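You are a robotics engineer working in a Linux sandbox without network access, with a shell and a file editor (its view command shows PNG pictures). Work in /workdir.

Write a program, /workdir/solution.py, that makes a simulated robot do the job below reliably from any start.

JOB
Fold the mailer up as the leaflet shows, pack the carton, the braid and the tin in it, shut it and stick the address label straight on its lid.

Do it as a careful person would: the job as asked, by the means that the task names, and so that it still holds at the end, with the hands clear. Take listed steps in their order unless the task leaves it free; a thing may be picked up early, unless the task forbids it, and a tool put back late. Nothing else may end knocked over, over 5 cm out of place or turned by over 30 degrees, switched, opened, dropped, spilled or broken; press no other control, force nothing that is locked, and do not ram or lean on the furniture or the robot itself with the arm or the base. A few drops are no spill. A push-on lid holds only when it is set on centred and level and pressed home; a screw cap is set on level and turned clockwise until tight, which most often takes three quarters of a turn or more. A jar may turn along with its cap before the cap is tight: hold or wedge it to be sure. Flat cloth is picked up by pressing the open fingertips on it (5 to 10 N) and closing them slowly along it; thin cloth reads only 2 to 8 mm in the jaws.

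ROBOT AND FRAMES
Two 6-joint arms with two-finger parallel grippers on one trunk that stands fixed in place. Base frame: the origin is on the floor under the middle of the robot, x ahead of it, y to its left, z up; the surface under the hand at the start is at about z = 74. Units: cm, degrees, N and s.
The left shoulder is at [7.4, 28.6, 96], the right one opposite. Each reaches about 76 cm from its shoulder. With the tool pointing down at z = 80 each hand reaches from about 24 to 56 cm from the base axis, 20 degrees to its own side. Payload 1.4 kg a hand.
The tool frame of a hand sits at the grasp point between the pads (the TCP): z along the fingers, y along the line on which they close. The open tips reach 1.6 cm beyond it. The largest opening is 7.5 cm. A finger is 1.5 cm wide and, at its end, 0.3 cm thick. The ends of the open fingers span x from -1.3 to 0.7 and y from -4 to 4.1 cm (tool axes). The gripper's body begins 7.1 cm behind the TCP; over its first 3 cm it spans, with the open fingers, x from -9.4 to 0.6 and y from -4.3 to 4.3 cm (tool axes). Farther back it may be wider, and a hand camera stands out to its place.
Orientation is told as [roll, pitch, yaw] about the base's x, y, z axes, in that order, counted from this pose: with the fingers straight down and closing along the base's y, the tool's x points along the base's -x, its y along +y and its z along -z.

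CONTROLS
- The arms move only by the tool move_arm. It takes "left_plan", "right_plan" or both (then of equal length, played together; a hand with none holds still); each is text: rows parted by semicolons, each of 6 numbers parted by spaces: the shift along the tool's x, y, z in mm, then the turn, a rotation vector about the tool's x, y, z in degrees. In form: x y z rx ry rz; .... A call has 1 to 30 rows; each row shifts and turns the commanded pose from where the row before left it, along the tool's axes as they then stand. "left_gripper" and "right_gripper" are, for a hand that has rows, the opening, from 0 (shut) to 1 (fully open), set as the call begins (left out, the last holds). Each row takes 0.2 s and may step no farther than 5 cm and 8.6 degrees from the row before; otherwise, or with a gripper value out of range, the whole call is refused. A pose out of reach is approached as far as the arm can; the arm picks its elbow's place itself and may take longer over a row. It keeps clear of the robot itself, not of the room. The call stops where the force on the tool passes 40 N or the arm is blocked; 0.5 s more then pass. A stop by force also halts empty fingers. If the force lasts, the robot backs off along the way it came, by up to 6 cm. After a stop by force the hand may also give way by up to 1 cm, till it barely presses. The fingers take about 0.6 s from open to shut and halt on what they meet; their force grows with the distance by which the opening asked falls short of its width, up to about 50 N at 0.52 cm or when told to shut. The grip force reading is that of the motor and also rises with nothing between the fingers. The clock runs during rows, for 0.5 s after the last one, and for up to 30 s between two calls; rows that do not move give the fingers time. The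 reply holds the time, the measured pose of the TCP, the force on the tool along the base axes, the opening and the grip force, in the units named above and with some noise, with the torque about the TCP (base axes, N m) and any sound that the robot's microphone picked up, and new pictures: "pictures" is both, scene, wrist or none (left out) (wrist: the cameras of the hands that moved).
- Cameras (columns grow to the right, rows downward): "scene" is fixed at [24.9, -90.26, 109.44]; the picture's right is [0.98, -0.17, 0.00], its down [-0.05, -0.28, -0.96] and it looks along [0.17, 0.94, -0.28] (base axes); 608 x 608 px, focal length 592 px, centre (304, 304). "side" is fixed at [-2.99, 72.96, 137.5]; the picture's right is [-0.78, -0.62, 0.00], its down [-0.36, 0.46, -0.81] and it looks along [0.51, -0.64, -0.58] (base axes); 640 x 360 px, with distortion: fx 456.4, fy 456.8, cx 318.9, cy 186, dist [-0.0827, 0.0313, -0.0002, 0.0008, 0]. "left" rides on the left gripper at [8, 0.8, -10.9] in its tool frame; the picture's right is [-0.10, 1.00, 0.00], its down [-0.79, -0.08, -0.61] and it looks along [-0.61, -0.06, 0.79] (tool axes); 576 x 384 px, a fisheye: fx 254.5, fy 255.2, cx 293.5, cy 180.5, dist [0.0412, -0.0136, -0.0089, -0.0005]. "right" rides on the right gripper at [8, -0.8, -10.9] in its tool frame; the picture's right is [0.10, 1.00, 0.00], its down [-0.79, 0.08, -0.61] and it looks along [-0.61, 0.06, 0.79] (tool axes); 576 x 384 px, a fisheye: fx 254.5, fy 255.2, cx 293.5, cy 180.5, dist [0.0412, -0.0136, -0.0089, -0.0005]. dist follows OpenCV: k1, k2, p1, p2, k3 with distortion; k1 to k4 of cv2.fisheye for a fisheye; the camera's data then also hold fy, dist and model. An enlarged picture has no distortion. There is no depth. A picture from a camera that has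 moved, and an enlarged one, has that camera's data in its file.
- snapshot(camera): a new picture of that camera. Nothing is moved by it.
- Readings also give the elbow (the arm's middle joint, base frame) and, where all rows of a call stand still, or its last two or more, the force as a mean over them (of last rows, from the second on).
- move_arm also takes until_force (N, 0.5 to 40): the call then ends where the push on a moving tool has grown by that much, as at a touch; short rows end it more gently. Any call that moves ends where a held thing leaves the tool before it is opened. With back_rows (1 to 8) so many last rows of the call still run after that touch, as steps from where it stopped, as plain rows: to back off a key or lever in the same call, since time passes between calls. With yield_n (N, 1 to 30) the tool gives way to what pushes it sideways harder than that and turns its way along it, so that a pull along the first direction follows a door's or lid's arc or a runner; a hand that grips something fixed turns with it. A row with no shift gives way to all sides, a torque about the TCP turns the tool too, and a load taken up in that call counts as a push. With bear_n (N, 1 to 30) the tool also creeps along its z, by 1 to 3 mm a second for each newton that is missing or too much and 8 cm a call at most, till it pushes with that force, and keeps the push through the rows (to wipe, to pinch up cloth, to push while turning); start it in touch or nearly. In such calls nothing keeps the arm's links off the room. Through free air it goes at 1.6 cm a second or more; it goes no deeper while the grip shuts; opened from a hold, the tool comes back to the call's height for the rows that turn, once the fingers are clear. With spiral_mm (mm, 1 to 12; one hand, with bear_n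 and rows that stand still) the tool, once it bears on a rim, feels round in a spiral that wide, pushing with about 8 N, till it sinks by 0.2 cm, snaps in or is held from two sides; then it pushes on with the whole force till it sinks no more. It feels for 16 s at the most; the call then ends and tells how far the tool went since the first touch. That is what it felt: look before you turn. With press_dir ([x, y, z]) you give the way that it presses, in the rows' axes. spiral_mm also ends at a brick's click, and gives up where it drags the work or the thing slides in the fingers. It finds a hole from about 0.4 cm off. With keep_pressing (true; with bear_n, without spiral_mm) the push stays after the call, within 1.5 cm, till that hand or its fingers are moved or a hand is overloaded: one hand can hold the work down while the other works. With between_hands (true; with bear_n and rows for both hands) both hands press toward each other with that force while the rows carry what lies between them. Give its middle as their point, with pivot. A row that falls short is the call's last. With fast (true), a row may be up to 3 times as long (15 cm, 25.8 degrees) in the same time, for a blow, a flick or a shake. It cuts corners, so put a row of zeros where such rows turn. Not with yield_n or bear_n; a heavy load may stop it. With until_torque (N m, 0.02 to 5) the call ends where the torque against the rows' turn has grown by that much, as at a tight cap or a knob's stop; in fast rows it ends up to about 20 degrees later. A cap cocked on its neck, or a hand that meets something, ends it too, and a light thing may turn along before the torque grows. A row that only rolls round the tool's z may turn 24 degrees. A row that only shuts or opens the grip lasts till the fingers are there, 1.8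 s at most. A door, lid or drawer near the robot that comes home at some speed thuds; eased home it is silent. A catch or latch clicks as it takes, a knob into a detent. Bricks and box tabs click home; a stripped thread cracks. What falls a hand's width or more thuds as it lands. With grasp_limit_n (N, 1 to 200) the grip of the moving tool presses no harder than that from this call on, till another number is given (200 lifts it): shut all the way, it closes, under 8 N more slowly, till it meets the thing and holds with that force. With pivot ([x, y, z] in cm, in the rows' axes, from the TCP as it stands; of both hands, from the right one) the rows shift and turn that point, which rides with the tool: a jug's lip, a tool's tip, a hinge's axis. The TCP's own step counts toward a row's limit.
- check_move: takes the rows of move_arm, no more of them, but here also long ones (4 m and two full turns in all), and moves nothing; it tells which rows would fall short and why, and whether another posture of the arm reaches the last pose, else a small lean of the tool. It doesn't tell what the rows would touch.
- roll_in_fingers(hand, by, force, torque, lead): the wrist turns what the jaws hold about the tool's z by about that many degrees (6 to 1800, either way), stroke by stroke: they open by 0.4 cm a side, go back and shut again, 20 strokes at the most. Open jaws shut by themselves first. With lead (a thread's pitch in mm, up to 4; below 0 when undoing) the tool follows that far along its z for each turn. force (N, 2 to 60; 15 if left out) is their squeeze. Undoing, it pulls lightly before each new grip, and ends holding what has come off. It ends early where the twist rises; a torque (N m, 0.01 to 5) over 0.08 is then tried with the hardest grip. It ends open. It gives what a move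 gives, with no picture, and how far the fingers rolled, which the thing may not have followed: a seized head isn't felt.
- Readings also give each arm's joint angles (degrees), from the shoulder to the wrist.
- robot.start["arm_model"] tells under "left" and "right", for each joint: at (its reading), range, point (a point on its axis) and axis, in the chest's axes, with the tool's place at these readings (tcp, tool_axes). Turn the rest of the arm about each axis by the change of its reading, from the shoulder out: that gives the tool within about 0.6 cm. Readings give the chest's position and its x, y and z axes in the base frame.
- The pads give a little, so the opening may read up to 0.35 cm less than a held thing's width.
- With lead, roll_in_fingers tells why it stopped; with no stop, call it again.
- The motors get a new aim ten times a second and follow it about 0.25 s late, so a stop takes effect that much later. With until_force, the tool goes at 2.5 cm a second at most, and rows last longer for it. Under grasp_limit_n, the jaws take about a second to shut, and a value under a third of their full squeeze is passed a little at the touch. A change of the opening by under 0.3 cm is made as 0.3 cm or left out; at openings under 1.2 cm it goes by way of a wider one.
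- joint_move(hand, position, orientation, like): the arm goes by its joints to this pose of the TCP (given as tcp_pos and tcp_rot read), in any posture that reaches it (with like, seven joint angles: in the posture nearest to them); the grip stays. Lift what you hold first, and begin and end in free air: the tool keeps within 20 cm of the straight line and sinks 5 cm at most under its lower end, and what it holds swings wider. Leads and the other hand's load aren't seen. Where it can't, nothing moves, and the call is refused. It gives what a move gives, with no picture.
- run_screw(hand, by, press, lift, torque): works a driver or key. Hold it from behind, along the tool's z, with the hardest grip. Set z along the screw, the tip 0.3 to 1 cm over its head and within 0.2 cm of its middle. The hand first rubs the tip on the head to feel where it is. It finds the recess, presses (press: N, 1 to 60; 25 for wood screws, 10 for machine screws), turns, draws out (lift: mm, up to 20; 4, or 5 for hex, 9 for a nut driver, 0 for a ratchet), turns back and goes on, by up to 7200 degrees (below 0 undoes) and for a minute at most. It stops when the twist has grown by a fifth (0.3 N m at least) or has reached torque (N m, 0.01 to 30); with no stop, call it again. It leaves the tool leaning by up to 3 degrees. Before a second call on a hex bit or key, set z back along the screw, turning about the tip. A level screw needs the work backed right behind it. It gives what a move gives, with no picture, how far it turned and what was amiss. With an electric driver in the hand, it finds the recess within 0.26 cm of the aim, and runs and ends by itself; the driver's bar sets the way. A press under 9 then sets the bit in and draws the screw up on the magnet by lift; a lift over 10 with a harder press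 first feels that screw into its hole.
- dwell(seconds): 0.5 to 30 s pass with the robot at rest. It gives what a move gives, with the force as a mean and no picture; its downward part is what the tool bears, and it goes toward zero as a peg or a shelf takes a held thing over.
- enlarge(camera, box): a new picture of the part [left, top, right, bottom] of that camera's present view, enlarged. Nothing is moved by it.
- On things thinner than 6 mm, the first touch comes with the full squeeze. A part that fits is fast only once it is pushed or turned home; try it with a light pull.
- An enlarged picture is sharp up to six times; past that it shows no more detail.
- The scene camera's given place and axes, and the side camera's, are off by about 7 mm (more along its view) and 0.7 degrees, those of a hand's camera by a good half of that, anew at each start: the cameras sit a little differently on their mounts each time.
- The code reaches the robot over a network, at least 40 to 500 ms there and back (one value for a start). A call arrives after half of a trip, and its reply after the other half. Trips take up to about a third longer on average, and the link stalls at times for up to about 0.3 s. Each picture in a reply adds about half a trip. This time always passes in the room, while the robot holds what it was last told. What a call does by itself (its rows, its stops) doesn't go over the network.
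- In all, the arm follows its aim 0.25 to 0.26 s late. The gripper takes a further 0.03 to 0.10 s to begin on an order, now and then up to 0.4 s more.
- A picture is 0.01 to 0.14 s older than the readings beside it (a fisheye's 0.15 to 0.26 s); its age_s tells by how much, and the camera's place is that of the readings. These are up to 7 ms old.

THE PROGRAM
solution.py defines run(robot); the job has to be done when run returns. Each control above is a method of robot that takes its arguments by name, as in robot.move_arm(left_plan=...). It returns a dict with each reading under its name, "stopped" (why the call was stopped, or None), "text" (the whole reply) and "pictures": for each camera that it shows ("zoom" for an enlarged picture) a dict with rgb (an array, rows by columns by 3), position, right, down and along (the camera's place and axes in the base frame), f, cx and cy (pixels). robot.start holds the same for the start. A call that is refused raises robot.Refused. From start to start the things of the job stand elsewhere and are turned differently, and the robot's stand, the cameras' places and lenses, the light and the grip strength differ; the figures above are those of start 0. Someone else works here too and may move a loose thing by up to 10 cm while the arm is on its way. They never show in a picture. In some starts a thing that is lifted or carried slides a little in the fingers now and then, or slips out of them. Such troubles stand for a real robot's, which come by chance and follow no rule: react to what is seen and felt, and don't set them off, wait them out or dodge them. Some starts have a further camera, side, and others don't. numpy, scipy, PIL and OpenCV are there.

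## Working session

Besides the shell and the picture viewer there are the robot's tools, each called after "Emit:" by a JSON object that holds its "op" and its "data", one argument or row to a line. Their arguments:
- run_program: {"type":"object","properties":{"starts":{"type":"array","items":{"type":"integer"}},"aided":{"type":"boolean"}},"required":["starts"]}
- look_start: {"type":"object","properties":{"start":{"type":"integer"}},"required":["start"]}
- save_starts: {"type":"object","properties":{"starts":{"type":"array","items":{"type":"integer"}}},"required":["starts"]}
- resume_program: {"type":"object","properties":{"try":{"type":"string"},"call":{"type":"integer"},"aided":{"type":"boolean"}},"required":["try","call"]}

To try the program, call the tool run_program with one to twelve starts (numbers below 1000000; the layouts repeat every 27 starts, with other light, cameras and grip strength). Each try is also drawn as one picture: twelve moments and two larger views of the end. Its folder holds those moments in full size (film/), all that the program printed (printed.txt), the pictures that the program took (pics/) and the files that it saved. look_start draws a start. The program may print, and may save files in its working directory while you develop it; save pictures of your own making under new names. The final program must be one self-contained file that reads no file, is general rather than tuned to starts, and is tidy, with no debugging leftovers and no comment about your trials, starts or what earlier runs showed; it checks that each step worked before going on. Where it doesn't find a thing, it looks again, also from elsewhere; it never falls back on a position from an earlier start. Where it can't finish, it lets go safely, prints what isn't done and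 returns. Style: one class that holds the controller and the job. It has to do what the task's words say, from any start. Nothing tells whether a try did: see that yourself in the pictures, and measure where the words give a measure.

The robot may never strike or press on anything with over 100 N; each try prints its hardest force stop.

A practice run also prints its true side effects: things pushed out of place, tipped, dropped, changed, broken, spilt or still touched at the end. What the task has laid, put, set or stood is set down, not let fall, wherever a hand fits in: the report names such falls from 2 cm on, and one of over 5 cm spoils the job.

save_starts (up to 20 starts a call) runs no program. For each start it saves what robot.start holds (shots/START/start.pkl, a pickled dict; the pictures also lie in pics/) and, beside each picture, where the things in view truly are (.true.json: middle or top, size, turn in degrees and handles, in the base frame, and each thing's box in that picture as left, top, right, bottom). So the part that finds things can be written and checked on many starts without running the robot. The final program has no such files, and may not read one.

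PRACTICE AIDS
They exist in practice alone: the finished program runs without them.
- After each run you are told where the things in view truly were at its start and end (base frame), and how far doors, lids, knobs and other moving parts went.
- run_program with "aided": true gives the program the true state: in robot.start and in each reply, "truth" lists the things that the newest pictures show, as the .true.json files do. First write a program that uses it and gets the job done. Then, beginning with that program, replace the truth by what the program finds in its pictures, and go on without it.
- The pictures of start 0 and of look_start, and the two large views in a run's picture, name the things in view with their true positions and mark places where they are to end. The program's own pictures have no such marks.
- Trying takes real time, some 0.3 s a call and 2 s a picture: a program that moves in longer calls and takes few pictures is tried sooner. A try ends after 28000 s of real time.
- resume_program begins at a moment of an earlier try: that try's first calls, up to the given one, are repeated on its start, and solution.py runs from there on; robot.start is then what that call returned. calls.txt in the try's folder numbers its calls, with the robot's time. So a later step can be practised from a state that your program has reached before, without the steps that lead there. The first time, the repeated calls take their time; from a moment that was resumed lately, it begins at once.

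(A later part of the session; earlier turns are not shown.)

```bash
cd /workdir && sed -n 1,145p src/1_core.py; cat src/2_drag.py
```

```text
class Trouble(Exception):
    """A step did not work."""


class Blocked(Trouble):
    """A move was stopped on its way."""


class MailerJob:
    """Controls the two arms and does the job."""

    def __init__(self, robot):
        self.robot, self.reply = robot, robot.start
        chest = np.array(robot.start['chest position'])
        self.arms = {}
        for hand in HANDS:
            model = robot.start['arm_model'][hand]
            self.arms[hand] = {
                'at': np.array(model['at'])[JOINTS], 'range': np.array(model['range'])[JOINTS],
                'points': np.array(model['point'])[JOINTS] + chest, 'axes': unit(np.array(model['axis'])[JOINTS]),
                'tcp': np.array(model['tcp']) + chest,
                'tool': Rotation.from_matrix(np.array(model['tool_axes']).T).as_matrix()}
        self.errors = {hand: USUAL_ERRORS.copy() for hand in HANDS}
        self.command = {hand: self.reading(hand) for hand in HANDS}
        self.aim = {hand: self.where(hand) for hand in HANDS}
        self.doubts = {hand: [] for hand in HANDS}
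        self.sightings, self.mounts, self.browns = [], [], {}
        self.place = np.array([0, 0, -90.])
        self.angles = {}
        self.clicks = 0
        self.pinned = self.holding = self.carrying = self.tray = self.feeder = None

    # ------------------------------------------------------------ arms

    def forward(self, hand, joints):
        """The tool's pose, and the joints' axes and places, at these joint angles."""
        arm, turn, shift, axes, points = self.arms[hand], np.eye(3), np.zeros(3), [], []
        for axis, point, angle in zip(arm['axes'], arm['points'], joints - arm['at']):
            axes.append(turn @ axis)
            points.append(turn @ point + shift)
            turn = turn @ spin(axis * angle)
            shift = points[-1] - turn @ point
        return turn @ arm['tcp'] + shift, turn @ arm['tool'], np.array(axes), np.array(points)

    def inverse(self, hand, tcp, tool, joints=None, margin=1):
        """Joint angles for a pose, and by how much they miss it."""
        arm = self.arms[hand]
        joints = np.array([0, 20, 80, 80, 90, 0.]) if joints is None else joints
        for _ in range(60):
            now, now_tool, axes, points = self.forward(hand, joints)
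            miss = np.r_[tcp - now, 20 * np.radians(spin_of(tool @ now_tool.T))]
            if np.linalg.norm(miss) < .005:
                break
            slope = np.r_[np.cross(axes, now - points).T, 20 * axes.T]
            step = np.degrees(np.linalg.solve(slope.T @ slope + .5 * np.eye(6), slope.T @ miss))
            step *= min(1, 20 / np.abs(step).max())
            joints = np.clip(joints + step, arm['range'][:, 0] + margin, arm['range'][:, 1] - margin)
        return joints, np.linalg.norm(miss)

    def weight_on(self, hand, joints):
        """The torques (N m) that the arm's own weight puts on its joints."""
        tcp, tool, axes, points = self.forward(hand, joints)
        masses = np.array([0, 1.2, 1, .4, .4, .7])
        centres = np.array([points[0], points[1:3].mean(0), points[2:4].mean(0), points[4], points[4],
                            tcp - 12 * tool[:, 2]])
        return np.array([axes[i] @ np.cross(masses[i:] @ (centres[i:] - points[i]), -.098 * Z) for i in range(6)])

    @staticmethod
    def deflection(errors, torques):
        """How far the joints truly stand from their readings under these torques."""
        return errors[:6] + np.r_[0, errors[12:], 0] * torques

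    def reading(self, hand):
        turn = Rotation.from_euler('xyz', self.reply[f'{hand}_tcp_rot'], degrees=True).as_matrix()
        return np.array(self.reply[f'{hand}_tcp_pos']), turn * [-1, 1, -1]

    def joints(self, hand):
        return self.inverse(hand, *self.reading(hand), np.array(self.reply[f'{hand}_joint angles'])[JOINTS], 0)[0]

    def where(self, hand):
        """The tool's true pose in the base frame."""
        joints = self.joints(hand)
        joints = joints + self.deflection(self.errors[hand], self.weight_on(hand, joints))
        return self.forward(hand, joints)[:2] + (np.zeros(6),)

    def to_base(self, target, place=None):
        origin, axes = frame_of(self.place if place is None else place)
        return origin + axes @ target[0], axes @ target[1], (target[2].reshape(2, 3) @ axes.T).ravel()

    def to_mailer(self, target):
        origin, axes = frame_of(self.place)
        return axes.T @ (target[0] - origin), axes.T @ target[1], (target[2].reshape(2, 3) @ axes).ravel()

    def leeway(self, hand, targets, place=None):
        """The least room (cm) that the arm has in these poses, 3 degrees of a joint's range counting as 1 cm."""
        joints, least = None, np.inf
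        for target in targets:
            tcp, tool, _ = self.to_base(target, place)
            joints, miss = self.inverse(hand, tcp, tool, joints, 0)
            if miss > .1:
                return -miss
            centres = np.r_[tcp + HAND_BALLS[:, :3] @ tool.T, self.forward(hand, joints)[3][3:5]]
            rooms = [np.linalg.norm(np.maximum(0, np.abs(centres - BEAM[0]) - BEAM[1]), axis=1), centres[:, 2] - TABLE]
            if self.feeder is not None:
                outside = [-cv2.pointPolygonTest(np.float32(self.feeder), tuple(centre[:2]), True) for centre in centres]
                rooms.append(np.hypot(np.maximum(0, outside), np.maximum(0, centres[:, 2] - TABLE - FEEDER)))
            least = min(least, (np.array(rooms) - np.r_[HAND_BALLS[:, 3], 3.5, 3.5]).min() + 1.5,
                        np.abs(self.arms[hand]['range'].T - joints).min() / 3)
        return least

    def reaches(self, hand, targets, place=None):
        """Whether the arm reaches these poses with its joints well inside their ranges."""
        joints = None
        for target in targets:
            joints, miss = self.inverse(hand, *self.to_base(target, place)[:2], joints, 6)
            if miss > .1:
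                return False
        return True

    def least_pitch(self, hand, targets_at, pitches, place=None):
        """The first of the pitches at which the arm reaches all of targets_at(pitch)."""
        for pitch in pitches:
            if self.reaches(hand, targets_at(pitch), place):
                return pitch
        raise Trouble(f'the {hand} hand cannot reach its work')

    def hover(self, hand, point, axes, place=None):
        """A pose in the air that leans toward the hand's shoulder as far as it must to be reached."""
        origin, frame = frame_of(self.place if place is None else place)
        lean = unit(np.cross(Z, (self.arms[hand]['points'][0] - origin) @ frame - point))
        tilt = self.least_pitch(hand, lambda tilt: [pose(point, spin(lean * tilt) @ axes)], [*range(0, 61, 5), -10, -20], place)
        return pose(point, spin(lean * tilt) @ axes)

    def aside(self, hand, u=14, v=-3, z=16, place=None):
        """A pose beside the box from which the hand's camera sees it."""
        return self.hover(hand, (SIDE[hand] * u, v, z), across(hand, 0, 12), place)

    def command_for(self, hand, target, joints):
        """The pose to ask for so that the soft arm gets to the target and pushes as it says."""
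        tcp, tool, wrench = target
        joints, miss = self.inverse(hand, tcp, tool, joints)
        if miss > .5:
            raise Trouble(f'a pose is out of the {hand} hand\'s reach')

    # ------------------------------------------------------------ placing the blank

    def look_around(self):
        """Brings the hands over the table and takes the first pictures."""
        def station(x, y, z, axes):
            return {hand: self.to_base(pose((SIDE[hand] * y, x, z), axes(hand)), (0, 0, -90)) for hand in HANDS}

        stations = [station(30, 13, 25, across),
                    station(36, 20, 20, lambda hand: along(hand, 0, 10)),
                    station(33, 24, 21, lambda hand: across(hand, 0, -8))]
        ways = {}
        for hand in HANDS:
            now, goal = self.joints(hand), self.inverse(hand, *stations[0][hand][:2])[0]
            ways[hand] = [self.forward(hand, now + (goal - now) * t)[:2] + (np.zeros(6),) for t in (.25, .5, .75)]
        self.drive(ways, step=4)
        for _ in range(2):
            things = slate_things(self.survey(stations), self.place)
            sides = [[thing for thing in things if g * (thing[:, 1].mean() - self.place[1]) > 15] for g in (-1, 1)]
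            if all(sides):
                self.tray, self.feeder = (min(side, key=lambda thing: np.linalg.norm(thing.mean(0) - self.place[:2]))
                                          for side in sides)
                return
            stations = [station(32, 16, 27, across), station(38, 30, 24, lambda hand: across(hand, 0, -8))]
        raise Trouble('the tray and the label feeder were not both found')

    def crowding(self, places, outline):
        """By how much points (u + iv) of the mailer, at each of these places, come too near the tray and the feeder."""
        spots = (places[..., :2] @ [1, 1j])[..., None] + np.exp(1j * np.radians(places[..., 2:])) * outline
        rows, columns = np.clip(spots.real * 4, 0, 399).astype(int), np.clip(spots.imag * 4 + 300, 0, 599).astype(int)
        total = 0
        for thing, room in ((self.tray, 1), (self.feeder, 2)):
            inside = cv2.fillPoly(np.zeros((400, 600), np.uint8), [np.int32(thing[:, ::-1] * 4 + [300, 0])], 1)
            distance = (ndimage.distance_transform_edt(1 - inside) - ndimage.distance_transform_edt(inside)) / 4
            total = total + np.maximum(0, room - distance[rows, columns].min(-1)) ** 1.5
        return total

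    def free_place(self, outline, x, y):
        """A place near (x, y), square to the robot, at which these points of the mailer have room."""
        places = np.stack(np.meshgrid(x + np.arange(-.5, 2.1, .5), np.arange(-16, 16.1, .5), np.arange(-100, -79, 2.5)), -1)
        cost = 12 * self.crowding(places, outline) + np.abs(places - [x, y, -90]) @ [3, 1, .7]
        return places.reshape(-1, 3)[cost.argmin()]

    def sliding_path(self, goal):
        """Places through which the blank gets to the goal without sweeping anything aside."""
        detours = np.stack(np.meshgrid(np.arange(-8, 7, 2), np.arange(-8, 9, 2), [-.35, 0, .35]), -1).reshape(-1, 3)
        vias = (self.place + goal) / 2 + detours * [1, 1, goal[2] - self.place[2]]
        paths = np.concatenate([np.linspace(self.place, vias, 7, axis=1), np.linspace(vias, goal, 7, axis=1)[:, 1:]], 1)
        cost = 10 * self.crowding(paths, BLANK).sum(1) + np.abs(detours) @ [1, 1, 6] + 5 * np.maximum(0, 33 - vias[:, 0])
        return paths[cost.argmin(), ::3]

    def press_points(self, path):
        """Two points of the blank, one for each hand, that stay in easy reach all along the path."""
        card = np.zeros((200, 200), np.uint8)
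        for panel in PANELS.values():
            cv2.fillPoly(card, [np.int32(np.array(panel[3])[:, ::-1] * 3 + 100)], 1)
        card, best = cv2.erode(card, np.ones((9, 9))), (np.inf, None)
        for u, v, slant in np.ndindex(7, 6, 7):
            line = spin(Z * (10 * slant - 30 - 90 - (path[0, 2] + path[-1, 2]) / 2))[:, 0]
            points = {hand: np.array([2 * u - 6, 2 * v - 6, CARD]) + SIDE[hand] * 9.5 * line for hand in HANDS}
            if all(card[tuple(np.int32(point[:2] * 3 + 100))] for point in points.values()):
                cost = .1 * np.hypot(2 * u - 6, 2 * v - 9) + .3 * abs(slant - 3)
                for hand, point in points.items():
                    spots = np.array([origin + axes @ point for origin, axes in map(frame_of, path)])
                    far = np.linalg.norm(spots[:, :2] - self.arms[hand]['points'][0, :2], axis=1).max()
                    cost += max(0, far - 46) ** 1.5 / 2 + 2 * max(0, 30 - spots[:, 0].min())
                best = min(best, (cost, points), key=lambda choice: choice[0])
        return best[1]

    def slide(self, path):
        """Drags the flat blank along a path with a fingertip of each hand."""
        square, ways = (0, 0, -90), {}
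        for hand, point in self.press_points(path).items():
            spots = [spin(Z * 90) @ (origin + axes @ point - TABLE * Z) for origin, axes in map(frame_of, path)]

            def at(k, up=0, push=(0, 0, 0), hand=hand, spots=spots):
                pitch = self.least_pitch(hand, lambda p: [pose(spots[k] + z * Z, across(hand, 12, p)) for z in (0, 6)],
                                         range(0, 46, 5), square)
                return self.to_base(pose(spots[k] + up * Z, across(hand, 12, pitch), tip_for(pitch), push), square)

            pulls = [7 * step / max(.4, np.linalg.norm(step)) - 8 * Z for step in np.diff(spots, axis=0)]
            last = len(spots) - 1
            ways[hand] = ([at(0, 7), at(0, 1)], [at(0, -.2), at(0, -.1, -8 * Z), at(0, -.1, pulls[0])],
                          [at(k + 1, -.1, pull) for k, pull in enumerate(pulls)],
                          [at(last, -.1, -8 * Z), at(last, .3), at(last, 1), at(last, 8)])
        for k, (step, hold) in enumerate(((3, 0), (.4, 0), (1, 1), (3, 0))):
            self.drive({hand: ways[hand][k] for hand in HANDS}, {hand: 0 for hand in HANDS}, step, hold)

    def station(self, u, v, z, axes):
        return {hand: self.to_base(pose((SIDE[hand] * u, v, z), axes(hand))) for hand in HANDS}

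    def square_up(self):
        """Brings the blank to its working place and calibrates the arms there."""
        elbow_room = [u + 1j * v for u in (-23, 19) for v in range(-10, 17, 2)]
        goal = self.free_place(np.r_[BLANK, elbow_room], np.clip(39, self.place[0] - 12, self.place[0] + 6), 0)
        near, slack = np.array([1, 1, 3]), np.array([.4, .4, 4])
        for attempt in range(7):
            if (np.abs(goal - self.place) < near * (1 + (attempt > 3))).all():
                self.survey([self.station(15, -4, 11, lambda hand: along(hand, 0, 15)),
                             self.station(9, -6, 12, lambda hand: along(hand, 25, -5)),
                             self.station(12, -1, 10, lambda hand: across(hand, 35, 0)),
                             self.station(10, 2, 12, lambda hand: across(hand, 10, 25))])
                if (np.abs(goal - self.place) < 2.5 * near).all():
                    return
            self.slide(self.sliding_path(goal + np.clip(goal - self.place, -slack, slack)))
            self.place = goal
            self.survey([self.station(11, -6, 17, lambda hand: across(hand, 5, -5))])
        raise Trouble('the blank would not slide to its working place')
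```

```bash
cd /workdir && cat src/3_fold.py src/7_job.py src/9_tail.py
```

```text
    # ------------------------------------------------------------ folding the box

    def measure(self, hands, name, candidates):
        """Looks at one crease and gives its angle."""
        views = [self.view(hand) for hand in hands]
        self.angles[name] = likeliest(views, self.place, self.angles, name, candidates)
        self.find_mailer(views, [name])
        return self.angles[name]

    def astray(self, hand):
        """How far the hand is from where it was sent."""
        return np.linalg.norm(self.where(hand)[0] - self.aim[hand][0])

    def bite(self, hand, at, edge, gap, top=40, force=12):
        """Catches a flat flap's edge with a finger pad and bends it up far enough to stay off the table."""
        self.go(hand, at(0, edge + .45, 8, up=9), grip=gap)
        for _ in range(3):
            self.go(hand, at(0, edge + .45, 8, up=1.2))
            self.go(hand, at(0, edge + .45, 8), at(0, edge + .45, 8, down=12), step=.3)
            self.work(hand, at(0, edge, 8, inward=force, down=9), step=.3, hold=1)
            self.work(hand, at(0, edge, 8, inward=force, down=1),
                      *[at(a, edge, 8, inward=force, onward=3) for a in range(10, top + 1, 10)])
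            caught = self.astray(hand) < 2.2
            self.work(hand, at(top, edge, 8, inward=3, onward=3), at(top - 4, edge + 1.2, 8), at(15, edge + 1.2, 15))
            if caught:
                break

    def crease_back_ear(self, hand):
        """Folds a back ear right over, so that it springs back to stand upright."""
        g, v, edge, gap, name = SIDE[hand], 7.5, 4.65, 4.5, f'{hand} back ear'

        def path(pitch):
            return arc((g * EAR, v, 0), g * U, across(hand, 0, pitch), gap, tip_for(pitch)[0])

        at = path(self.least_pitch(hand, lambda p: [path(p)(0, edge, 8), path(p)(0, edge, 8, up=9), path(p)(90, edge, 28)],
                                   range(5, 41, 5)))
        for _ in range(5):
            self.pin(OTHER[hand], -g * 2.5, v)
            if self.angles.get(name, 0) < 12:
                self.bite(hand, at, edge, gap)
            else:
                self.go(hand, at(15, edge + 1.2, 20, up=8), at(15, edge + 1.2, 20), grip=gap)
            self.go(hand, at(3, edge + .7, 28), at(6, edge - .4, 28), *[at(a, edge - .8, 28) for a in (20, 35, 50)],
                    *[at(a, edge - 1.1, 28 + (a - 65) / 12, up=.15) for a in range(65, 166, 20)],
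                    at(180, edge - 1.1, 37, down=3, up=.6), step=1, hold=2)
            self.peek(hand)
            self.go(hand, *[at(a, edge - .5, 30, up=.3) for a in (150, 120, 90, 65)], at(65, edge + 4, 20), step=2)
            self.unpin()
            if self.measure(HANDS, name, range(0, 131, 5)) > 65:
                return
        raise Trouble(f'the {name} would not fold')

    def park(self, hand, axes, u=18, v=-3, z=14, grip=None):
        self.go(hand, pose((SIDE[hand] * u, v, z), axes), grip=grip)

    def stand_front_wall(self):
        """Folds the front wall well over toward the base, so that it springs back to stand nearly upright."""
        edge, gap = LID - WALL, 4.5
        first, at = (arc((u, -WALL, 0), -V, along('right', 30), gap, .7) for u in (3, 6))
        self.park('right', across('right', 10))
        self.park('right', along('right'), v=-9)
        for _ in range(4):
            self.pin('left', 1.5, 0, 30)
            self.bite('right', first, edge, gap, 30, 15)
            self.unpin(3)
            self.pin('left', -4, 2.5, 15, above=3)
            self.work('right', at(10, edge + 1.2, 20), at(2, edge + .7, 20), at(2, edge - .4, 20),
                      *[at(a, edge - .9, 20, onward=4) for a in (12, 20, 35, 50, 70, 85, 100)],
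                      *[at(a, edge - 1.2, 20 + (a - 100) / 4, onward=push) for a, push in ((115, 4), (130, 6), (145, 10))],
                      step=1, hold=1)
            self.robot.dwell(seconds=20)
            self.peek('right')
            self.work('right', *[at(a, edge - 1, 20 + max(0, a - 100) / 4) for a in range(130, 54, -15)],
                      at(55, edge + 2.5, 10, up=4), step=2)
            self.unpin()
            if self.measure(HANDS, 'front', range(0, 91, 5)) > 60:
                self.park('left', across('left', 15))
                self.park('left', along('left', 22), 14, -8)
                return
        raise Trouble('the front wall would not fold')

    def on_front_wall(self, hand, u, z, push=(0, 0, 0)):
        """The pose in which the jaws straddle the front wall and hold it nearly upright."""
        turn = spin(U * 3)
        return pose(turn @ (SIDE[hand] * u, 0, z) - WALL * V, turn @ along(hand, 40), (-.6, 0, TIP), push)

    def crease_front_ear(self, hand):
        """While one hand holds the front wall, the other sweeps its ear inward and pinches it flat."""
        g, holder, gap, radius, turn = SIDE[hand], OTHER[hand], 4.8, 3.3, spin(U * 3)

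        def at(angle, up=0):
            return pose(turn @ (g * (EAR + radius * cos(angle)), radius * sin(angle), 3) + (0, -WALL, up),
                        turn @ along(hand, np.interp(angle, (-35, 60), (22, 40))), (-.6, -g * gap / 2, TIP))

        hold, pinch = self.on_front_wall(holder, 3, 4.5), self.on_front_wall(hand, 5.8, 3)
        self.move({holder: [self.on_front_wall(holder, 3, 11)], hand: [lifted(at(-35, 8), -2 * V)]}, {holder: 4, hand: gap})
        self.go(holder, hold)
        self.go(holder, hold, grip=0, hold=4, grasp_limit_n=40)
        self.move({holder: [self.on_front_wall(holder, 3, 4.5, -7 * Z)], hand: [lifted(at(-35), -2 * V)]}, step=1.5)
        self.go(hand, *[at(a) for a in range(-30, 136, 15)], step=1)
        self.go(hand, pinch, grip=0, hold=4, step=.5, grasp_limit_n=25)
        self.robot.dwell(seconds=1.5)
        self.go(hand, pinch, *[at(a) for a in range(135, 59, -15)], at(60, 8), grip=gap, step=1.5)
        self.go(holder, hold)
        self.go(holder, hold, hold, hold, self.on_front_wall(holder, 3, 11), grip=3)
        self.angles[f'{hand} front ear'] = 94
        self.look(HANDS, ['front', f'{hand} front ear'])

    def on_back_ear(self, hand, angle, pitch, down=0, back=0):
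        """The pose in which the jaws straddle a back ear while the back wall stands at this angle."""
        axes = across(hand, 0, pitch)
        return pose(spin(U * angle) @ (SIDE[hand] * EAR, 4.6, 2.8) + (0, WALL, CARD / 2) - back * axes[:, 2], axes,
                    (0, 0, 0), -down * Z)

    def raise_back_wall(self):
        """Turns the back wall upright by its ears, hand over hand; the left hand then keeps it there."""
        self.move({hand: [pose((SIDE[hand] * 14, -4, 16), along(hand)), pose((SIDE[hand] * 13, 0, 15), across(hand, 0, 10))]
                   for hand in HANDS})
        angle, before = 0, None
        for hand, until in (('left', 36), ('right', 72), ('left', 89)):
            first = self.least_pitch(hand, lambda p: [self.on_back_ear(hand, angle, p, back=b) for b in (0, 6)],
                                     range(45 - until + angle, 46, 3))
            self.go(hand, *[self.on_back_ear(hand, angle, first, back=b) for b in (7, 3)], grip=3)
            self.go(hand, self.on_back_ear(hand, angle, first), step=1)
            self.go(hand, self.on_back_ear(hand, angle, first), grip=0, hold=4, grasp_limit_n=200)
            if before:
                self.go(OTHER[hand], before(), before(), before(), before(back=7), grip=3)
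            self.go(hand, *[self.on_back_ear(hand, a, first + a - angle, 3) for a in np.linspace(angle, until, 5)], step=1)
            self.peek(hand)
            before = lambda back=0, state=(hand, until, first + until - angle): self.on_back_ear(*state, back=back)
            angle = until
        self.holding = 'left', before()
        self.hold(9)
        self.angles.update(back=87, lid=0)
        self.go('right', self.aside('right'))
        self.look(['right'], ['lid'])

    def held(self, down, roll=0, inward=0):
        """The holding hand's pose when it presses the box down or rolls it up on its own side."""
        hand, (tcp, axes, _) = self.holding
        edge, turn = SIDE[hand] * OUTER * U, spin(V * SIDE[hand] * roll)
        return edge + turn @ (tcp - edge), turn @ axes, np.r_[-SIDE[hand] * inward, 0, -down, 0, 0, 0]

    def hold(self, down, roll=0):
        self.go(self.holding[0], self.held(down, roll), step=1)

    def let_go(self, hand, *onward, gap=3):
        """Opens the jaws where they are, lifts them off the wall that they held and goes on."""
        here = lifted(self.to_mailer(self.aim[hand]), 0)
        self.go(hand, here)
        self.go(hand, here, here, here, lifted(here, (0, -1.5, 8.5)), *onward, grip=gap, step=2.5)

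    def on_side(self, hand, u, z, tilt=0, gap=0):
        """The pose with the inner fingertip at a point, leaning back far enough to clear the lid."""
        return pose((SIDE[hand] * u, .4, z), across(hand, tilt, 32), (0, SIDE[hand] * gap / 2, TIP))

    def round_side(self, hand, z, angle, radius, *rest):
        """The same, with the point given by its angle and radius from a crease of the outer wall."""
        return self.on_side(hand, OUTER + radius * cos(angle), z + radius * sin(angle), *rest)

    def roll_side(self, hand):
        """Gets under a side strip while the other hand tips the box, and stands it up against the ears."""
        holder, gap = OTHER[hand], 5.4

        def at(*place):
            return self.round_side(hand, *place)

        self.move({hand: [self.on_side(hand, 20, 13, 25), self.on_side(hand, 26, 8, 40)],
                   holder: [self.held(3), self.held(2, 8)]}, {hand: 0})
        self.go(hand, self.on_side(hand, 26, 2.6, 45), self.on_side(hand, 22.4, 2.6, 45), step=1.5)
        self.move({hand: [at(0, 14, 13, 45)], holder: [self.held(3), self.held(12)]}, step=1)
        self.go(hand, *[at(0, a, 13, 45) for a in (22, 33, 45)], step=1.5)
        self.peek(hand)
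        self.go(hand, at(0, 50, 12.8, 40, gap), grip=gap, step=1)
        self.go(hand, at(0, 65, 12.5, 38, gap), at(0, 80, 11.5, 35, gap), at(0, 87, 10.5, 35, gap), step=1.5)
        self.move({hand: [at(HEIGHT, *place, gap) for place in ((100, 3.1, 35), (120, 3.3, 32), (140, 3.7, 27))],
                   holder: [self.held(12, 0, push) for push in (3, 5, 4)]}, step=1)
        self.angles.update({f'{hand} outer': 90, f'{hand} top': 34, f'{hand} inner': 12})
        self.locate([self.view(hand)], ['lid'], (20, 12, 8, 4, 3))

    def seat_tab(self, hand):
        """Rolls the inner wall down between the open jaws and pinches it until its tab is in the slot."""
        gap = 5.4

        def palm(up, down=0):
            return pose((SIDE[hand] * 9.2, -4.4, HEIGHT + .35 + up), across(hand, 0, 41), (.6, 0, -7.1), -down * Z)

        self.move({hand: [self.round_side(hand, HEIGHT, *place, gap) for place in ((160, 4.2, 20), (180, 4.7, 13))],
                   OTHER[hand]: [self.held(12, 0, 2), self.held(12)]}, step=1)
        self.go(hand, *[self.on_side(hand, *place, gap) for place in ((4.5, 5.5, 5), (4.3, 3, 0), (4.3, 1.6, 0))], step=1)
        self.peek(hand)
        self.go(hand, self.on_side(hand, 6.7, 1.5, 0, 2.8), grip=2.8, hold=1, step=.7)
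        self.go(hand, self.on_side(hand, 8.8, 1.5), grip=0, hold=5, grasp_limit_n=30)
        self.peek(hand)
        seated, clicks = self.gap(hand) < 1.3, self.clicks
        if seated:
            self.go(hand, self.on_side(hand, 8.9, 1.5), self.on_side(hand, 8.9, 1.5), palm(1), grip=2, step=1)
            up, push = self.press(hand, palm, 18)
            for limit in (12, 15, 12, 20):
                if self.clicks > clicks:
                    break
                self.go(hand, palm(up, push), grip=0, hold=8, grasp_limit_n=limit)
                self.peek(hand)
                self.go(hand, palm(up, push), grip=2, hold=2)
        self.let_go(hand)
        return seated

    def press_side(self, hand):
        """Presses a rolled side wall home from above."""
        g = SIDE[hand]

        def top(up, down=0):
            return pose((g * 8.8, 0, HEIGHT + .15 + up), along(hand, 4, 8), push=-down * Z)

        self.go(hand, lifted(top(4), 2 * g * U), top(2), top(1.2), grip=0)
        up, _ = self.press(hand, top, 22, .3)
        self.peek(hand)
        self.go(hand, top(up), top(3), lifted(top(5), 4 * g * U), pose((g * 13, -1.5, 13), across(hand, 0, 25)))

    def lock_side(self, hand):
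        """Rolls the inner wall in and presses it down until its tab clicks."""
        clicks = self.clicks
        for _ in range(4):
            try:
                if self.seat_tab(hand):
                    self.press_side(hand)
            except Blocked:
                self.hold(12)
                self.let_go(hand)
            if self.clicks > clicks:
                self.angles.update({f'{hand} {name}': 90 for name in ('outer', 'top', 'inner')})
                return
            self.go(hand, self.on_side(hand, 14, 14, 35, 5.4), self.on_side(hand, 14, 8.5, 35, 5.4), grip=5.4)
            self.go(hand, self.on_side(hand, 6, 9.3, 30, 5.4), step=1.5)
        raise Trouble(f'the {hand} side wall would not lock')

    def take_by_side(self, hand):
        """Pinches a finished side wall."""
        grip = self.on_side(hand, 9, 3)
        self.go(hand, lifted(grip, (0, -1.5, 8)), grip=4)
        self.go(hand, grip, step=1.5)
        self.go(hand, grip, grip=0, hold=4, grasp_limit_n=200)
        self.holding = hand, grip

    def change_hands(self):
        """The right hand takes the box over and slides it to where the left strip has room."""
        self.take_by_side('right')
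        self.let_go('left', self.aside('left'))
        self.angles.update(back=88, front=88)
        self.look(['left'], ['lid'])
        room = [u + 1j * v for u in range(-37, 13, 2) for v in range(-8, 7, 2)]
        self.shift_box(self.free_place(room, 38.5, 0))
        self.look(['left'], ['lid'])

    def shift_box(self, goal):
        """Slides the box over the table with the right hand, which holds it; the left one keeps beside it."""
        places = np.linspace(self.place, goal, 5)
        self.drive({'right': [self.to_base(self.held(0), place) for place in places],
                    'left': [self.to_base(self.aside('left', place=place), place) for place in places]}, step=1.5, hold=2)
        self.place = np.array(goal, float)

    # ------------------------------------------------------------ the job

    def fold(self):
        """Folds the flat blank into an open box with both side walls locked."""
        self.crease_back_ear('right')
        self.crease_back_ear('left')
        self.stand_front_wall()
        self.crease_front_ear('left')
        self.crease_front_ear('right')
        self.raise_back_wall()
        self.roll_side('right')
        self.lock_side('right')
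        self.change_hands()
        self.roll_side('left')
        self.lock_side('left')

    def withdraw(self):
        """Puts down what is carried, opens both hands and lifts them clear."""
        for hand in HANDS:
            try:
                here = lifted(self.aim[hand], 0)
                if self.carrying and hand == 'right':
                    self.drive({hand: [lifted(here, Z * (TABLE + 2 - here[0][2]))]}, step=1, until_force=8)
            except Trouble:
                pass
            try:
                here, self.carrying = self.where(hand), None
                self.drive({hand: [here] * 3 + [lifted(here, Z * max(0, TABLE + 16 - here[0][2]))]},
                           {hand: min(OPENING, self.gap(hand) + 1.5)}, step=2)
            except Trouble as trouble:
                print(f'The {hand} hand is not clear: {trouble}.')

    def run(self):
        steps = [('fold the mailer', (self.look_around, self.square_up, self.fold)),
                 ('pack the carton, the braid and the tin', (self.set_box_aside, self.pack)),
                 ('shut the lid', (self.crease_wings, self.shut_lid)),
                 ('stick the label on', (self.stick_label,))]
        for k, (_, parts) in enumerate(steps):
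            try:
                for part in parts:
                    part()
            except (Trouble, self.robot.Refused) as trouble:
                print(f'Stopped because {trouble}. Not done:', '; '.join(name for name, _ in steps[k:]) + '.')
                self.withdraw()
                return
        print('The mailer is folded, packed, shut and labelled.')


def run(robot):
    MailerJob(robot).run()
```

```bash
cd /workdir && cat src/4_pack.py src/5_lid.py
```

```text
    # ------------------------------------------------------------ packing

    def roomy_place(self, outline, poses, enough):
        """The place near the present one that keeps an outline clear and leaves enough leeway in the poses, and its cost."""
        places = np.stack(np.meshgrid(np.arange(36, 47, 1.5), np.arange(-14, 13, 2), np.arange(-112, -83, 4)), -1).reshape(-1, 3)
        places = np.r_[[self.place], places]
        costs = 2 * self.crowding(places, outline) + np.abs(places - self.place) @ [.03, .03, .015] + .3
        costs[0] -= .3
        best, poses = (np.inf, None), list(poses)
        for k in np.argsort(costs):
            lack = 0
            for n, (hand, target) in enumerate(poses):
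                if costs[k] + lack >= best[0]:
                    poses.insert(0, poses.pop(max(0, n - 1)))
                    break
                lack = max(lack, enough - self.leeway(hand, [target], places[k]))
            best = min(best, (costs[k] + lack, k), key=lambda choice: choice[0])
        return places[best[1]], best[0]

    def set_box_aside(self):
        """Slides the finished box to where both hands have room to pack and shut it, and lets go of it."""
        self.angles.update(back=89.5, front=89, lid=0)
        room = [u + 1j * v for u in range(-13, 18, 2) for v in range(-6, 7, 2)]
        self.go('left', self.aside('left'), grip=OPENING)
        self.shift_box(self.roomy_place(room, self.hard_poses(), 4)[0])
        self.go('left', self.aside('left', 22, -5))
        self.let_go('right', self.aside('right'))
        self.holding = None
        self.look(HANDS, ['lid'])

    def sight_good(self, name):
        """Where the right camera sees one of the goods outside the box, if it does."""
        view = self.view('right')
        mailer = cv2.dilate(cover(view, mailer_rims(self.place, self.angles)), np.ones((15, 15)))
        place, share = find_good(view, good_evidence(view, name) * (1 - mailer), name)
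        self.log('== good', name, place, round(share, 2))
        return place if share > .25 else None

    def search_good(self, name):
        """Looks over the tray and round it until one of the goods is seen; gives its place."""
        middle, shoulder = self.tray.mean(0), self.arms['right']['points'][0, :2]
        beside = self.to_base(pose((19, -3, 0), np.eye(3)))[0][:2]
        for spot in [*(middle + [(-3, 0), (7, 3), (8, -9), (-6, -9)]), beside]:
            out = unit(spot - shoulder)
            place = np.r_[shoulder + out * np.clip((spot - shoulder) @ out, 28, 48), np.degrees(np.arctan2(*out[::-1])) - 90]

            def at(pitch):
                return pose(19 * Z, across('right', 0, pitch))

            pitch = self.least_pitch('right', lambda p: [at(p)], range(0, 46, 5), place)
            self.drive({'right': self.swing('right', at(pitch), place)}, {'right': OPENING}, step=4)
            place = self.sight_good(name)
            if place is not None:
                return place
        return None

    @staticmethod
    def on_good(u, v, z):
        """The pose that holds one of the goods with its underside's middle at a point."""
        return pose((u, v - .2, z + .7), across('right', 0, 34))

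    def holds_good(self, name):
        return abs(self.gap('right') - GOODS[name][0][0]) < .7

    def pick_good(self, name, place):
        """Closes in on one of the goods, looking again on the way, and lifts it; tells whether that worked."""
        def ease(place):
            turn = self.aim['right'][1].T @ self.to_base(self.on_good(0, 0, 0), place)[1]
            return min(6, self.leeway('right', [self.on_good(0, 0, z) for z in (0, 4)], place)) - .01 * np.linalg.norm(spin_of(turn))

        def at(up):
            tcp, axes, _ = self.on_good(0, 0, TRAY + up)
            return self.hover('right', tcp + TIP * axes[:, 2], axes, place)

        for look, up in enumerate((7, 3.2, 3.2, 3.2, 3.2)):
            place = max((place + turn * Z for turn in range(0, 360, 20 if name == 'tin' else 180)), key=ease)
            self.drive({'right': self.swing('right', at(up), place)}, {'right': GOODS[name][0][0] + 1.8})
            seen = self.sight_good(name)
            if seen is None:
                return False
            change = np.r_[seen[:2] - place[:2], 0 if name == 'tin' else (seen[2] - place[2] + 90) % 180 - 90]
            place = place + change
            if look and (np.abs(change) < [1, 1, 10]).all():
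                break
        else:
            return False
        self.go('right', at(2), at(0), place=place, step=.7, hold=1)
        self.go('right', at(0), place=place, grip=0, hold=9, grasp_limit_n=7)
        if not self.holds_good(name):
            self.go('right', at(0), at(0), at(0), at(7), place=place, grip=OPENING)
            return False
        self.carrying = name
        self.go('right', at(1), at(2), at(4), at(9), place=place, step=2)
        return True

    def set_good_down(self, name, u, floor):
        """Carries one of the goods over the side wall and sets it down toward the back, clear of the tuck."""
        self.drive({'right': self.swing('right', self.on_good(22, 0, 10))})
        self.look()
        if not self.holds_good(name):
            raise Trouble(f'the {name} slipped out of the fingers')
        self.go('right', self.on_good(13, -1, 10), self.on_good(u, -1, 9.5), self.on_good(u, .1, 8.5))
        self.go('right', self.on_good(u, .1, floor + 6), self.on_good(u, .1, floor + 2), step=1.2)
        self.go('right', self.on_good(u, .9, floor + .9), self.on_good(u, .9, floor + .1), step=.5, hold=1)
        self.carrying = None
        self.go('right', *[self.on_good(u, .9, floor + .1)] * 3, self.on_good(u, .7, floor + 2), self.on_good(u, .1, 8),
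                self.on_good(u + 3, -1, 10), self.aside('right', 10, -7, 13), grip=GOODS[name][0][0] + .8, step=2)

    def lies_in_box(self, name, floor):
        """Looks into the box from above; tells whether one of the goods lies there."""
        looking = [self.hover('right', point, along('right')) for point in ((10, -7, 13), (0, -2, 13))]
        self.drive({'right': self.swing('right', self.aside('right', 10, -7, 13))})
        self.go('right', *looking, grip=OPENING)
        view, (origin, axes) = self.view('right'), frame_of(self.place)
        corners = origin + np.c_[rectangle(np.array([17, 10])), [floor + THICK] * 4] @ axes.T
        inside = cv2.fillPoly(np.zeros(view['light'].shape, np.uint8), [np.int32(project(view, corners))], 1) > 0
        place, share = find_good(view, np.where(inside, good_evidence(view, name, inside), -1), name, floor)
        self.log('== inside', name, (place[:2] - origin[:2]) @ axes[:2, :2], place[2] - self.place[2], round(share, 2))
        self.go('right', looking[0], self.aside('right', 15, -6))
        return share > .25

    def pack_good(self, name, u, floor):
        """Takes one of the goods from the tray and sets it down in the box."""
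        for _ in range(5):
            place = self.search_good(name)
            try:
                if place is not None and not self.pick_good(name, place):
                    continue
                if place is not None:
                    self.set_good_down(name, u, floor)
            except Trouble:
                self.log('== trouble')
                if self.carrying and self.holds_good(name):
                    raise
                self.carrying = None
                self.drive({'right': [lifted(self.aim['right'], Z * max(0, TABLE + 11 - self.aim['right'][0][2]))]})
            if self.lies_in_box(name, floor):
                return
        raise Trouble(f'the {name} could not be packed')

    def pack(self):
        self.pack_good('carton', -2.8, CARD)
        self.pack_good('braid', 3.1, CARD)
        self.pack_good('tin', -2.8, CARD + THICK)

    # ------------------------------------------------------------ shutting the lid

    def on_lid(self, point, axes, part=(0, 0, TIP), push=(0, 0, 0), **angles):
        """A pose that rides on the lid: the point as on the flat blank, the axes as for the upright lid."""
        turn, shift = panel_frames({**self.angles, **angles})['lid']
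        return pose(shift + turn @ point, turn @ spin(-90 * U) @ axes, part, push)

    def pinch_lid(self, hand, out=0, up=0, push=(0, 0, 0), **angles):
        """The pose in which the jaws straddle the lid's side, over its wing."""
        return self.on_lid((SIDE[hand] * (5.5 + out), LID + 6.2 + up, 0), along(hand, 68), push=push, **angles)

    def by_wing(self, hand, angle, out=0, up=0, gap=5.5):
        """The pose with the front fingertip on a wing that stands at this angle."""
        g = SIDE[hand]
        return self.on_lid((g * (WING + 3.8 * cos(angle) + out), LID + 5.8 + up, 3.8 * sin(angle)), along(hand, 68),
                           (0, g * gap / 2, TIP))

    def poke(self, name, v, force=0, off=0, **angles):
        """The pose with the right hand's shut fingertips on the outside of the lid or the tuck."""
        turn, shift = panel_frames({**self.angles, **angles})[name]
        return pose(shift + turn @ (1, v, -CARD / 2 - off), along('right', 35, 15), tip_for(35), force * turn[:, 2])

    def on_tuck(self, angle, lid=48, force=6, off=0):
        return self.poke('tuck', TUCK + 4.8, force, off, lid=lid, tuck=angle)

    def on_top(self, lid, force=0, off=0):
        return self.poke('lid', TUCK - 1.5, force, off, lid=lid)

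    def hard_poses(self):
        """The poses that are hardest to reach in packing the box and shutting it, each with its hand."""
        left = [self.pinch_lid('left', out, lid=lid) for out, lid in ((0, 0), (0, 60), (5, 60))]
        right = [self.on_tuck(0, off=3), self.on_tuck(70), self.on_tuck(115, 60), self.on_good(3, 0, 2), self.on_good(-3, 0, 9)]
        return ([(hand, self.by_wing(hand, -25, 0, up)) for hand in HANDS for up in (0, 4.3)]
                + [('left', target) for target in left] + [('right', target) for target in right])

    def take_by_lid(self):
        """The left hand comes down over the lid's side and pinches it."""
        self.go('left', lifted(self.pinch_lid('left', 4.5, 4.5), -7 * V), self.pinch_lid('left', 4, 4.5), grip=5)
        self.go('left', self.pinch_lid('left', 2, 1.5), self.pinch_lid('left', .6), step=2)
        self.go('left', self.pinch_lid('left', .6), grip=0, hold=4, grasp_limit_n=200)
        if self.gap('left') < .08:
            raise Trouble('the lid was missed')
        self.go('left', self.pinch_lid('left', .6, 0, -4 * Z))

    def crease_wing(self, hand):
        """Sweeps a wing inward and pinches it flat on the lid."""
        for _ in range(3):
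            self.go(hand, self.by_wing(hand, -25, 0, 4.3), self.by_wing(hand, -25), grip=5.5, step=2)
            self.go(hand, *[self.by_wing(hand, a) for a in range(-25, 136, 16)], step=1)
            self.go(hand, self.pinch_lid(hand), grip=0, hold=4, step=.5, grasp_limit_n=200)
            self.peek(hand)
            if self.gap(hand) > .37:
                return
            self.go(hand, *[self.pinch_lid(hand)] * 3, self.pinch_lid(hand, 2, 1.5), self.pinch_lid(hand, 4, 4.5), grip=5.5)
        raise Trouble(f'the {hand} wing would not fold')

    def crease_wings(self):
        """Creases both wings so that they spring back about square to the lid; the left hand keeps hold of it."""
        self.look(HANDS, ['lid'])
        self.take_by_lid()
        self.go('right', lifted(self.by_wing('right', 0, 0, 4.5), -7 * V), grip=5.5)
        self.crease_wing('right')
        self.go('left', self.pinch_lid('left', .6))
        self.go('left', *[self.pinch_lid('left', .6)] * 3, self.pinch_lid('left', 2, 1.5), self.pinch_lid('left', 4.5, 4.5), grip=4)
        self.crease_wing('left')
        self.go('right', self.pinch_lid('right'), *[self.by_wing('right', a) for a in range(135, 74, -15)],
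                self.by_wing('right', 75, 3), grip=5.5, step=1.5)
        self.angles.update({'left wing': 172, 'right wing': 102})

    def shut_lid(self):
        """Brings the lid down, folds the tuck in behind the front wall and presses the lid home."""
        def holder(lid, *push):
            return self.pinch_lid('left', 0, 0, push, lid=lid)

        self.move({'left': [holder(a, 0, 0, -4) for a in range(0, 49, 8)],
                   'right': [lifted(self.on_tuck(0, force=0), (13, 0, 3))]}, {'right': 0}, step=1.5)
        for _ in range(3):
            self.go('right', self.on_tuck(0, force=0, off=3), self.on_tuck(0, force=0, off=.5), step=2)
            way = [self.on_tuck(a) for a in [*range(10, 61, 10), *range(70, 116, 9)]]
            self.move({'right': way, 'left': [holder(48, 0, -.7 * target[2][1], -4) for target in way]}, step=1, hold=1)
            self.move({'right': [self.on_tuck(115, a) for a in (54, 60)], 'left': [holder(a, 0, -4, -4) for a in (54, 60)]},
                      step=.7, hold=1)
            self.move({'right': [self.on_tuck(110, 60, 0, 1), lifted(self.on_tuck(100, 60, 0, 1), 6 * Z),
                                 self.hover('right', (5, -6, 16), along('right', 20, 10))], 'left': [holder(60, 0, 0, -4)]})
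            self.zoom((0, 0, 8))
            self.angles['lid'] = 60
            views = [self.view('right')]
            self.angles['tuck'] = likeliest(views, self.place, self.angles, 'tuck', [0, 20, 40, 60, 110])
            self.log('== tuck', self.angles['tuck'])
            if self.angles['tuck'] > 90:
                break
            self.go('left', holder(54, 0, 0, -4), holder(48, 0, 0, -4), step=1)
        else:
            raise Trouble('the tuck would not go in')
        self.go('right', self.on_top(60, 0, 2))
        self.go('right', self.on_top(60), self.on_top(62, 3), step=.7)
        self.go('left', holder(60, 0, 0, 0), holder(60, 0, 0, 0), self.pinch_lid('left', 5, lid=60), grip=2.2, step=1)
        self.go('left', lifted(self.pinch_lid('left', 6, lid=60), 5 * Z), self.hover('left', (-15, -3, 16), along('left', 25)))
        self.angles.update({'tuck': 88, 'left wing': 100, 'right wing': 100})
        for force in (20, 25, 30):
            self.go('right', *[self.on_top(a, 3) for a in range(66, 85, 6)], step=.5)
            self.press('right', lambda up, push: self.on_top(91, push, up), force)
            self.go('right', self.on_top(90), self.on_top(60, 0, 2), self.hover('right', (12, -3, 16), along('right', 15)), grip=OPENING)
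            self.angles['lid'] = 91
            views = self.look()
            self.log('== lid', likeliest(views, self.place, self.angles, 'lid', range(55, 92, 4)))
            if likeliest(views, self.place, self.angles, 'lid', range(55, 92, 4)) > 80:
                return
            self.go('right', self.on_top(60, 0, 2), grip=0)
        raise Trouble('the lid would not stay shut')
```

```bash
cd /workdir && cat src/6_label.py; cat b.sh; cat stages1.txt; cat final.sh; ls; nproc
```

```text
    # ------------------------------------------------------------ the label

    def spot_label(self):
        """Looks at the feeder until the label is seen from straight in front of it; gives its place."""
        place, sure = np.r_[self.feeder.mean(0) - (4, 0), -90], False
        for up in (9, 5, 5, 12, 5, 5):
            def at(pitch):
                return pose((0, -3.2, FEEDER + up), across('left', 0, pitch))

            pitch = self.least_pitch('left', lambda p: [at(p)], range(0, 46, 5), place)
            self.drive({'left': self.swing('left', at(pitch), place)}, {'left': OPENING}, step=4)
            seen, share = find_label(self.view('left'), place, FEEDER)
            self.log('== label', seen, share)
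            if share > .45:
                if sure and (np.abs(seen - place) < [1.5, 1.5, 6]).all():
                    return seen
                place = seen
            sure = share > .45
        raise Trouble('the label was not found')

    @staticmethod
    def picking(turn, tilt, side):
        """Poses in the label's frame: before its free end, round it, pinching it, and peeling it off."""
        axes, low = edgewise(turn, tilt, side), np.array([0, -2.4, FEEDER + .1])
        back, tip = -unit(axes[:, 2] * [1, 1, 0]), np.array([0, -1.45 - 1.5 * cos(tilt), FEEDER + 1.5 * sin(tilt)])
        return [pose(point, axes) for point in (low + 4 * back + 5 * Z, low + 3.5 * back, low, tip, tip + 2 * Z, tip + 8 * Z)]

    @staticmethod
    def laying(turn, side, v=0):
        """Poses that set the label's far end on the lid, lower the rest and then back out from under it."""
        return [pose((LABEL_AT, v + along_v, HEIGHT + CARD / 2 + up), edgewise(turn, 40, side))
                for along_v, up in ((-.6, 7.5), (-.6, 5.1), (-1.8, 3.3), (-2.3, 1.1), (-5, 1.3), (-6, 8))]

    def plan_label(self, label):
        """The way of holding the label and the place for the box that leave the left arm most room."""
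        room, plans = [u + 1j * v for u in range(-14, 15, 2) for v in range(-6, 7, 2)], []
        for side, turn in ((-1, 0), (-1, 8), (-1, -15), (1, 0), (1, -15), (1, -30)):
            leeway, tilt = max((min(2.5, self.leeway('left', self.picking(turn, tilt, side)[1::2], label)), tilt) for tilt in (45, 38, 30))
            plans.append((2.5 - leeway + abs(turn) / 50 + side / 2, turn, tilt, side))
        best = np.inf,
        for cost, turn, tilt, side in sorted(plans):
            if cost < best[0]:
                place, more = self.roomy_place(room, [('left', self.laying(turn, side)[k]) for k in (0, 4, 5)], 2.5)
                best = min(best, (cost + more, turn, tilt, side, place), key=lambda plan: plan[0])
        self.log('== plan', best)
        return best[1:]

    def turn_box(self, goal):
        """Slides the shut box to a place between a fingertip of each hand."""
        def at(hand, out, up=0, force=0):
            g = SIDE[hand]
            return pose((g * (OUTER + .35 + out), 0, 3 + up), across(hand, 25, 10), push=-g * force * U)

        self.move({hand: [at(hand, 5, 11), at(hand, 3, 3), at(hand, 1)] for hand in HANDS}, {hand: 0 for hand in HANDS})
        self.move({hand: [at(hand, 0), at(hand, 0, 0, 6)] for hand in HANDS}, step=.4, hold=1)
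        self.drive({hand: [self.to_base(at(hand, 0, 0, 6), place) for place in np.linspace(self.place, goal, 5)]
                    for hand in HANDS}, step=1, hold=1)
        self.place = goal
        self.move({hand: [at(hand, 0), at(hand, 1.5), at(hand, 3, 3), at(hand, 5, 11), self.aside(hand)]
                   for hand in HANDS})

    def pick_label(self, label, turn, tilt, side):
        """Pinches the label's free end and peels it off the feeder."""
        above, before, around, pinch, *peeling = self.picking(turn, tilt, side)
        self.drive({'left': self.swing('left', above, label)}, {'left': 3})
        self.go('left', before, place=label, step=2)
        self.go('left', around, place=label, step=.7, hold=1)
        self.go('left', pinch, place=label, grip=0, hold=5, step=.4, grasp_limit_n=20)
        self.go('left', peeling[0], place=label, step=.5)
        self.go('left', peeling[1], place=label, step=1)

    def dab(self, u, v, up=0, force=0):
        """The pose with the right hand's shut fingertips on the label."""
        return pose((u, v, HEIGHT + CARD / 2 + up), along('right', 40, -12), tip_for(30), -force * Z)

    def lay_label(self, turn, side):
        """Lays the held label on the lid from its far end on, and smooths it down; tells whether it was in the hand."""
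        above = self.laying(turn, side)[0]
        self.go('right', self.hover('right', (12.5, 5.5, 15), along('right', 15)), grip=OPENING)
        self.drive({'left': self.swing('left', lifted(above, (-14, -2, 2))) + [self.to_base(above)]}, hold=1)
        tcp, tool, _ = self.where('left')
        (out, askew), share = find_held_label(self.view('right'), tcp + TIP * tool[:, 2], frame_of(self.place)[1] @ spin(-47 * U))
        self.log('== held', np.array([out, askew, share]))
        if share < .4:
            return False
        above, *lowering, out, away = self.laying(turn - askew, side, -.7 * out) if share > .7 else self.laying(turn, side)
        self.move({'left': [above], 'right': [pose((13, 3, 12), along('right', 40))]}, {'right': 0}, hold=1)
        self.go('left', *lowering, step=.5)
        self.go('right', self.dab(LABEL_AT, 2.8, 3), self.dab(LABEL_AT, 2.8, 1))
        top, _ = self.press('right', lambda up, push: self.dab(LABEL_AT, 2.8, up, push), 9)
        self.go('left', lowering[-1], grip=1, hold=3)
        self.go('left', out, step=.4)
        self.go('left', away, step=2)
        self.drive({'left': self.swing('left', self.aside('left', 23))})
        way = [self.dab(LABEL_AT, 2.8, top), self.dab(LABEL_AT, 2.8, top + .8)]
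        for k, v in enumerate(np.linspace(3.6, -3.6, 10)):
            u = LABEL_AT + 1.5 * (-1) ** k
            way += [self.dab(u, v, top + up, push) for up, push in ((.8, 0), (0, 0), (0, 6), (0, 6), (0, 6), (0, 0), (.8, 0))]
        self.go('right', *way, step=.8)
        return True

    def stick_label(self):
        """Takes the label from the feeder and sticks it on the lid."""
        for _ in range(3):
            self.move({hand: [self.aside(hand)] for hand in HANDS}, {hand: OPENING for hand in HANDS})
            label = self.spot_label()
            turn, tilt, side, goal = self.plan_label(label)
            if np.abs(goal - self.place).max() > .1:
                self.drive({'left': self.swing('left', self.aside('left'))})
                self.turn_box(goal)
                label = self.spot_label()
            self.pick_label(label, turn, tilt, side)
            self.look(['right'])
            if self.lay_label(turn, side):
                break
        else:
            raise Trouble('the label could not be picked up')
        self.go('right', self.dab(LABEL_AT, 0, 6), self.hover('right', (-3, -1, 15), along('right')), grip=OPENING)
        place, share = find_label(self.view('right'), self.place, HEIGHT + CARD / 2, 12)
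        self.log('== stuck', place, share)
        self.go('right', self.hover('right', (14, -3, 17), along('right')))
        if share < .5 or abs(place[2] - self.place[2]) > 8:
            raise Trouble('the label is not seen straight on the lid')
#!/bin/bash
# ./b.sh "stage; stage(args)"  -> dev solution.py
cd /workdir; cat src/[0-8]_*.py devh.py exp.py > solution.py
python3 - "$1" >> solution.py <<'P'
import sys
print('def run(robot): stages(robot,%r)'%[('job.'+s.strip() if '(' in s else s.strip()) for s in sys.argv[1].split(';')])
P
python3 -c "import solution"
look_around; square_up; crease_back_ear('right'); crease_back_ear('left'); stand_front_wall; crease_front_ear('left'); crease_front_ear('right'); raise_back_wall; roll_side('right'); lock_side('right'); change_hands; roll_side('left'); lock_side('left'); set_box_aside; pack; crease_wings; shut_lid; stick_label
#!/bin/bash
# builds the self-contained program (no dev calls) -> solution.py
cd /workdir; cat src/[0-9]_*.py | grep -vE '^\s*self\.(peek|zoom|zoomb|zoomh|log)\(.*\)$' > solution.py
python3 -c "import solution"; grep -nE 'self\.(peek|zoom|log)' solution.py; python3 -m pyflakes solution.py 2>/dev/null; wc -l solution.py
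b.sh
blank0.py
cal7.pkl
core0.py
core1.py
devh.py
dv.py
ed.py
exp.py
final.sh
fing.py
fit0.py
fit1.py
fit2.py
fit3.py
geo.py
head7.py
lg.sh
lk.sh
lr.sh
mk.sh
mock.py
ov.py
pics
pm.py
runs
shots
show.py
sm.py
solution.py
src
src_073
st1.py
st2.py
st3.py
stages.txt
stages0.txt
stages1.txt
start0
t.py
t2.py
tools_list.py
v
zs.sh
2
```

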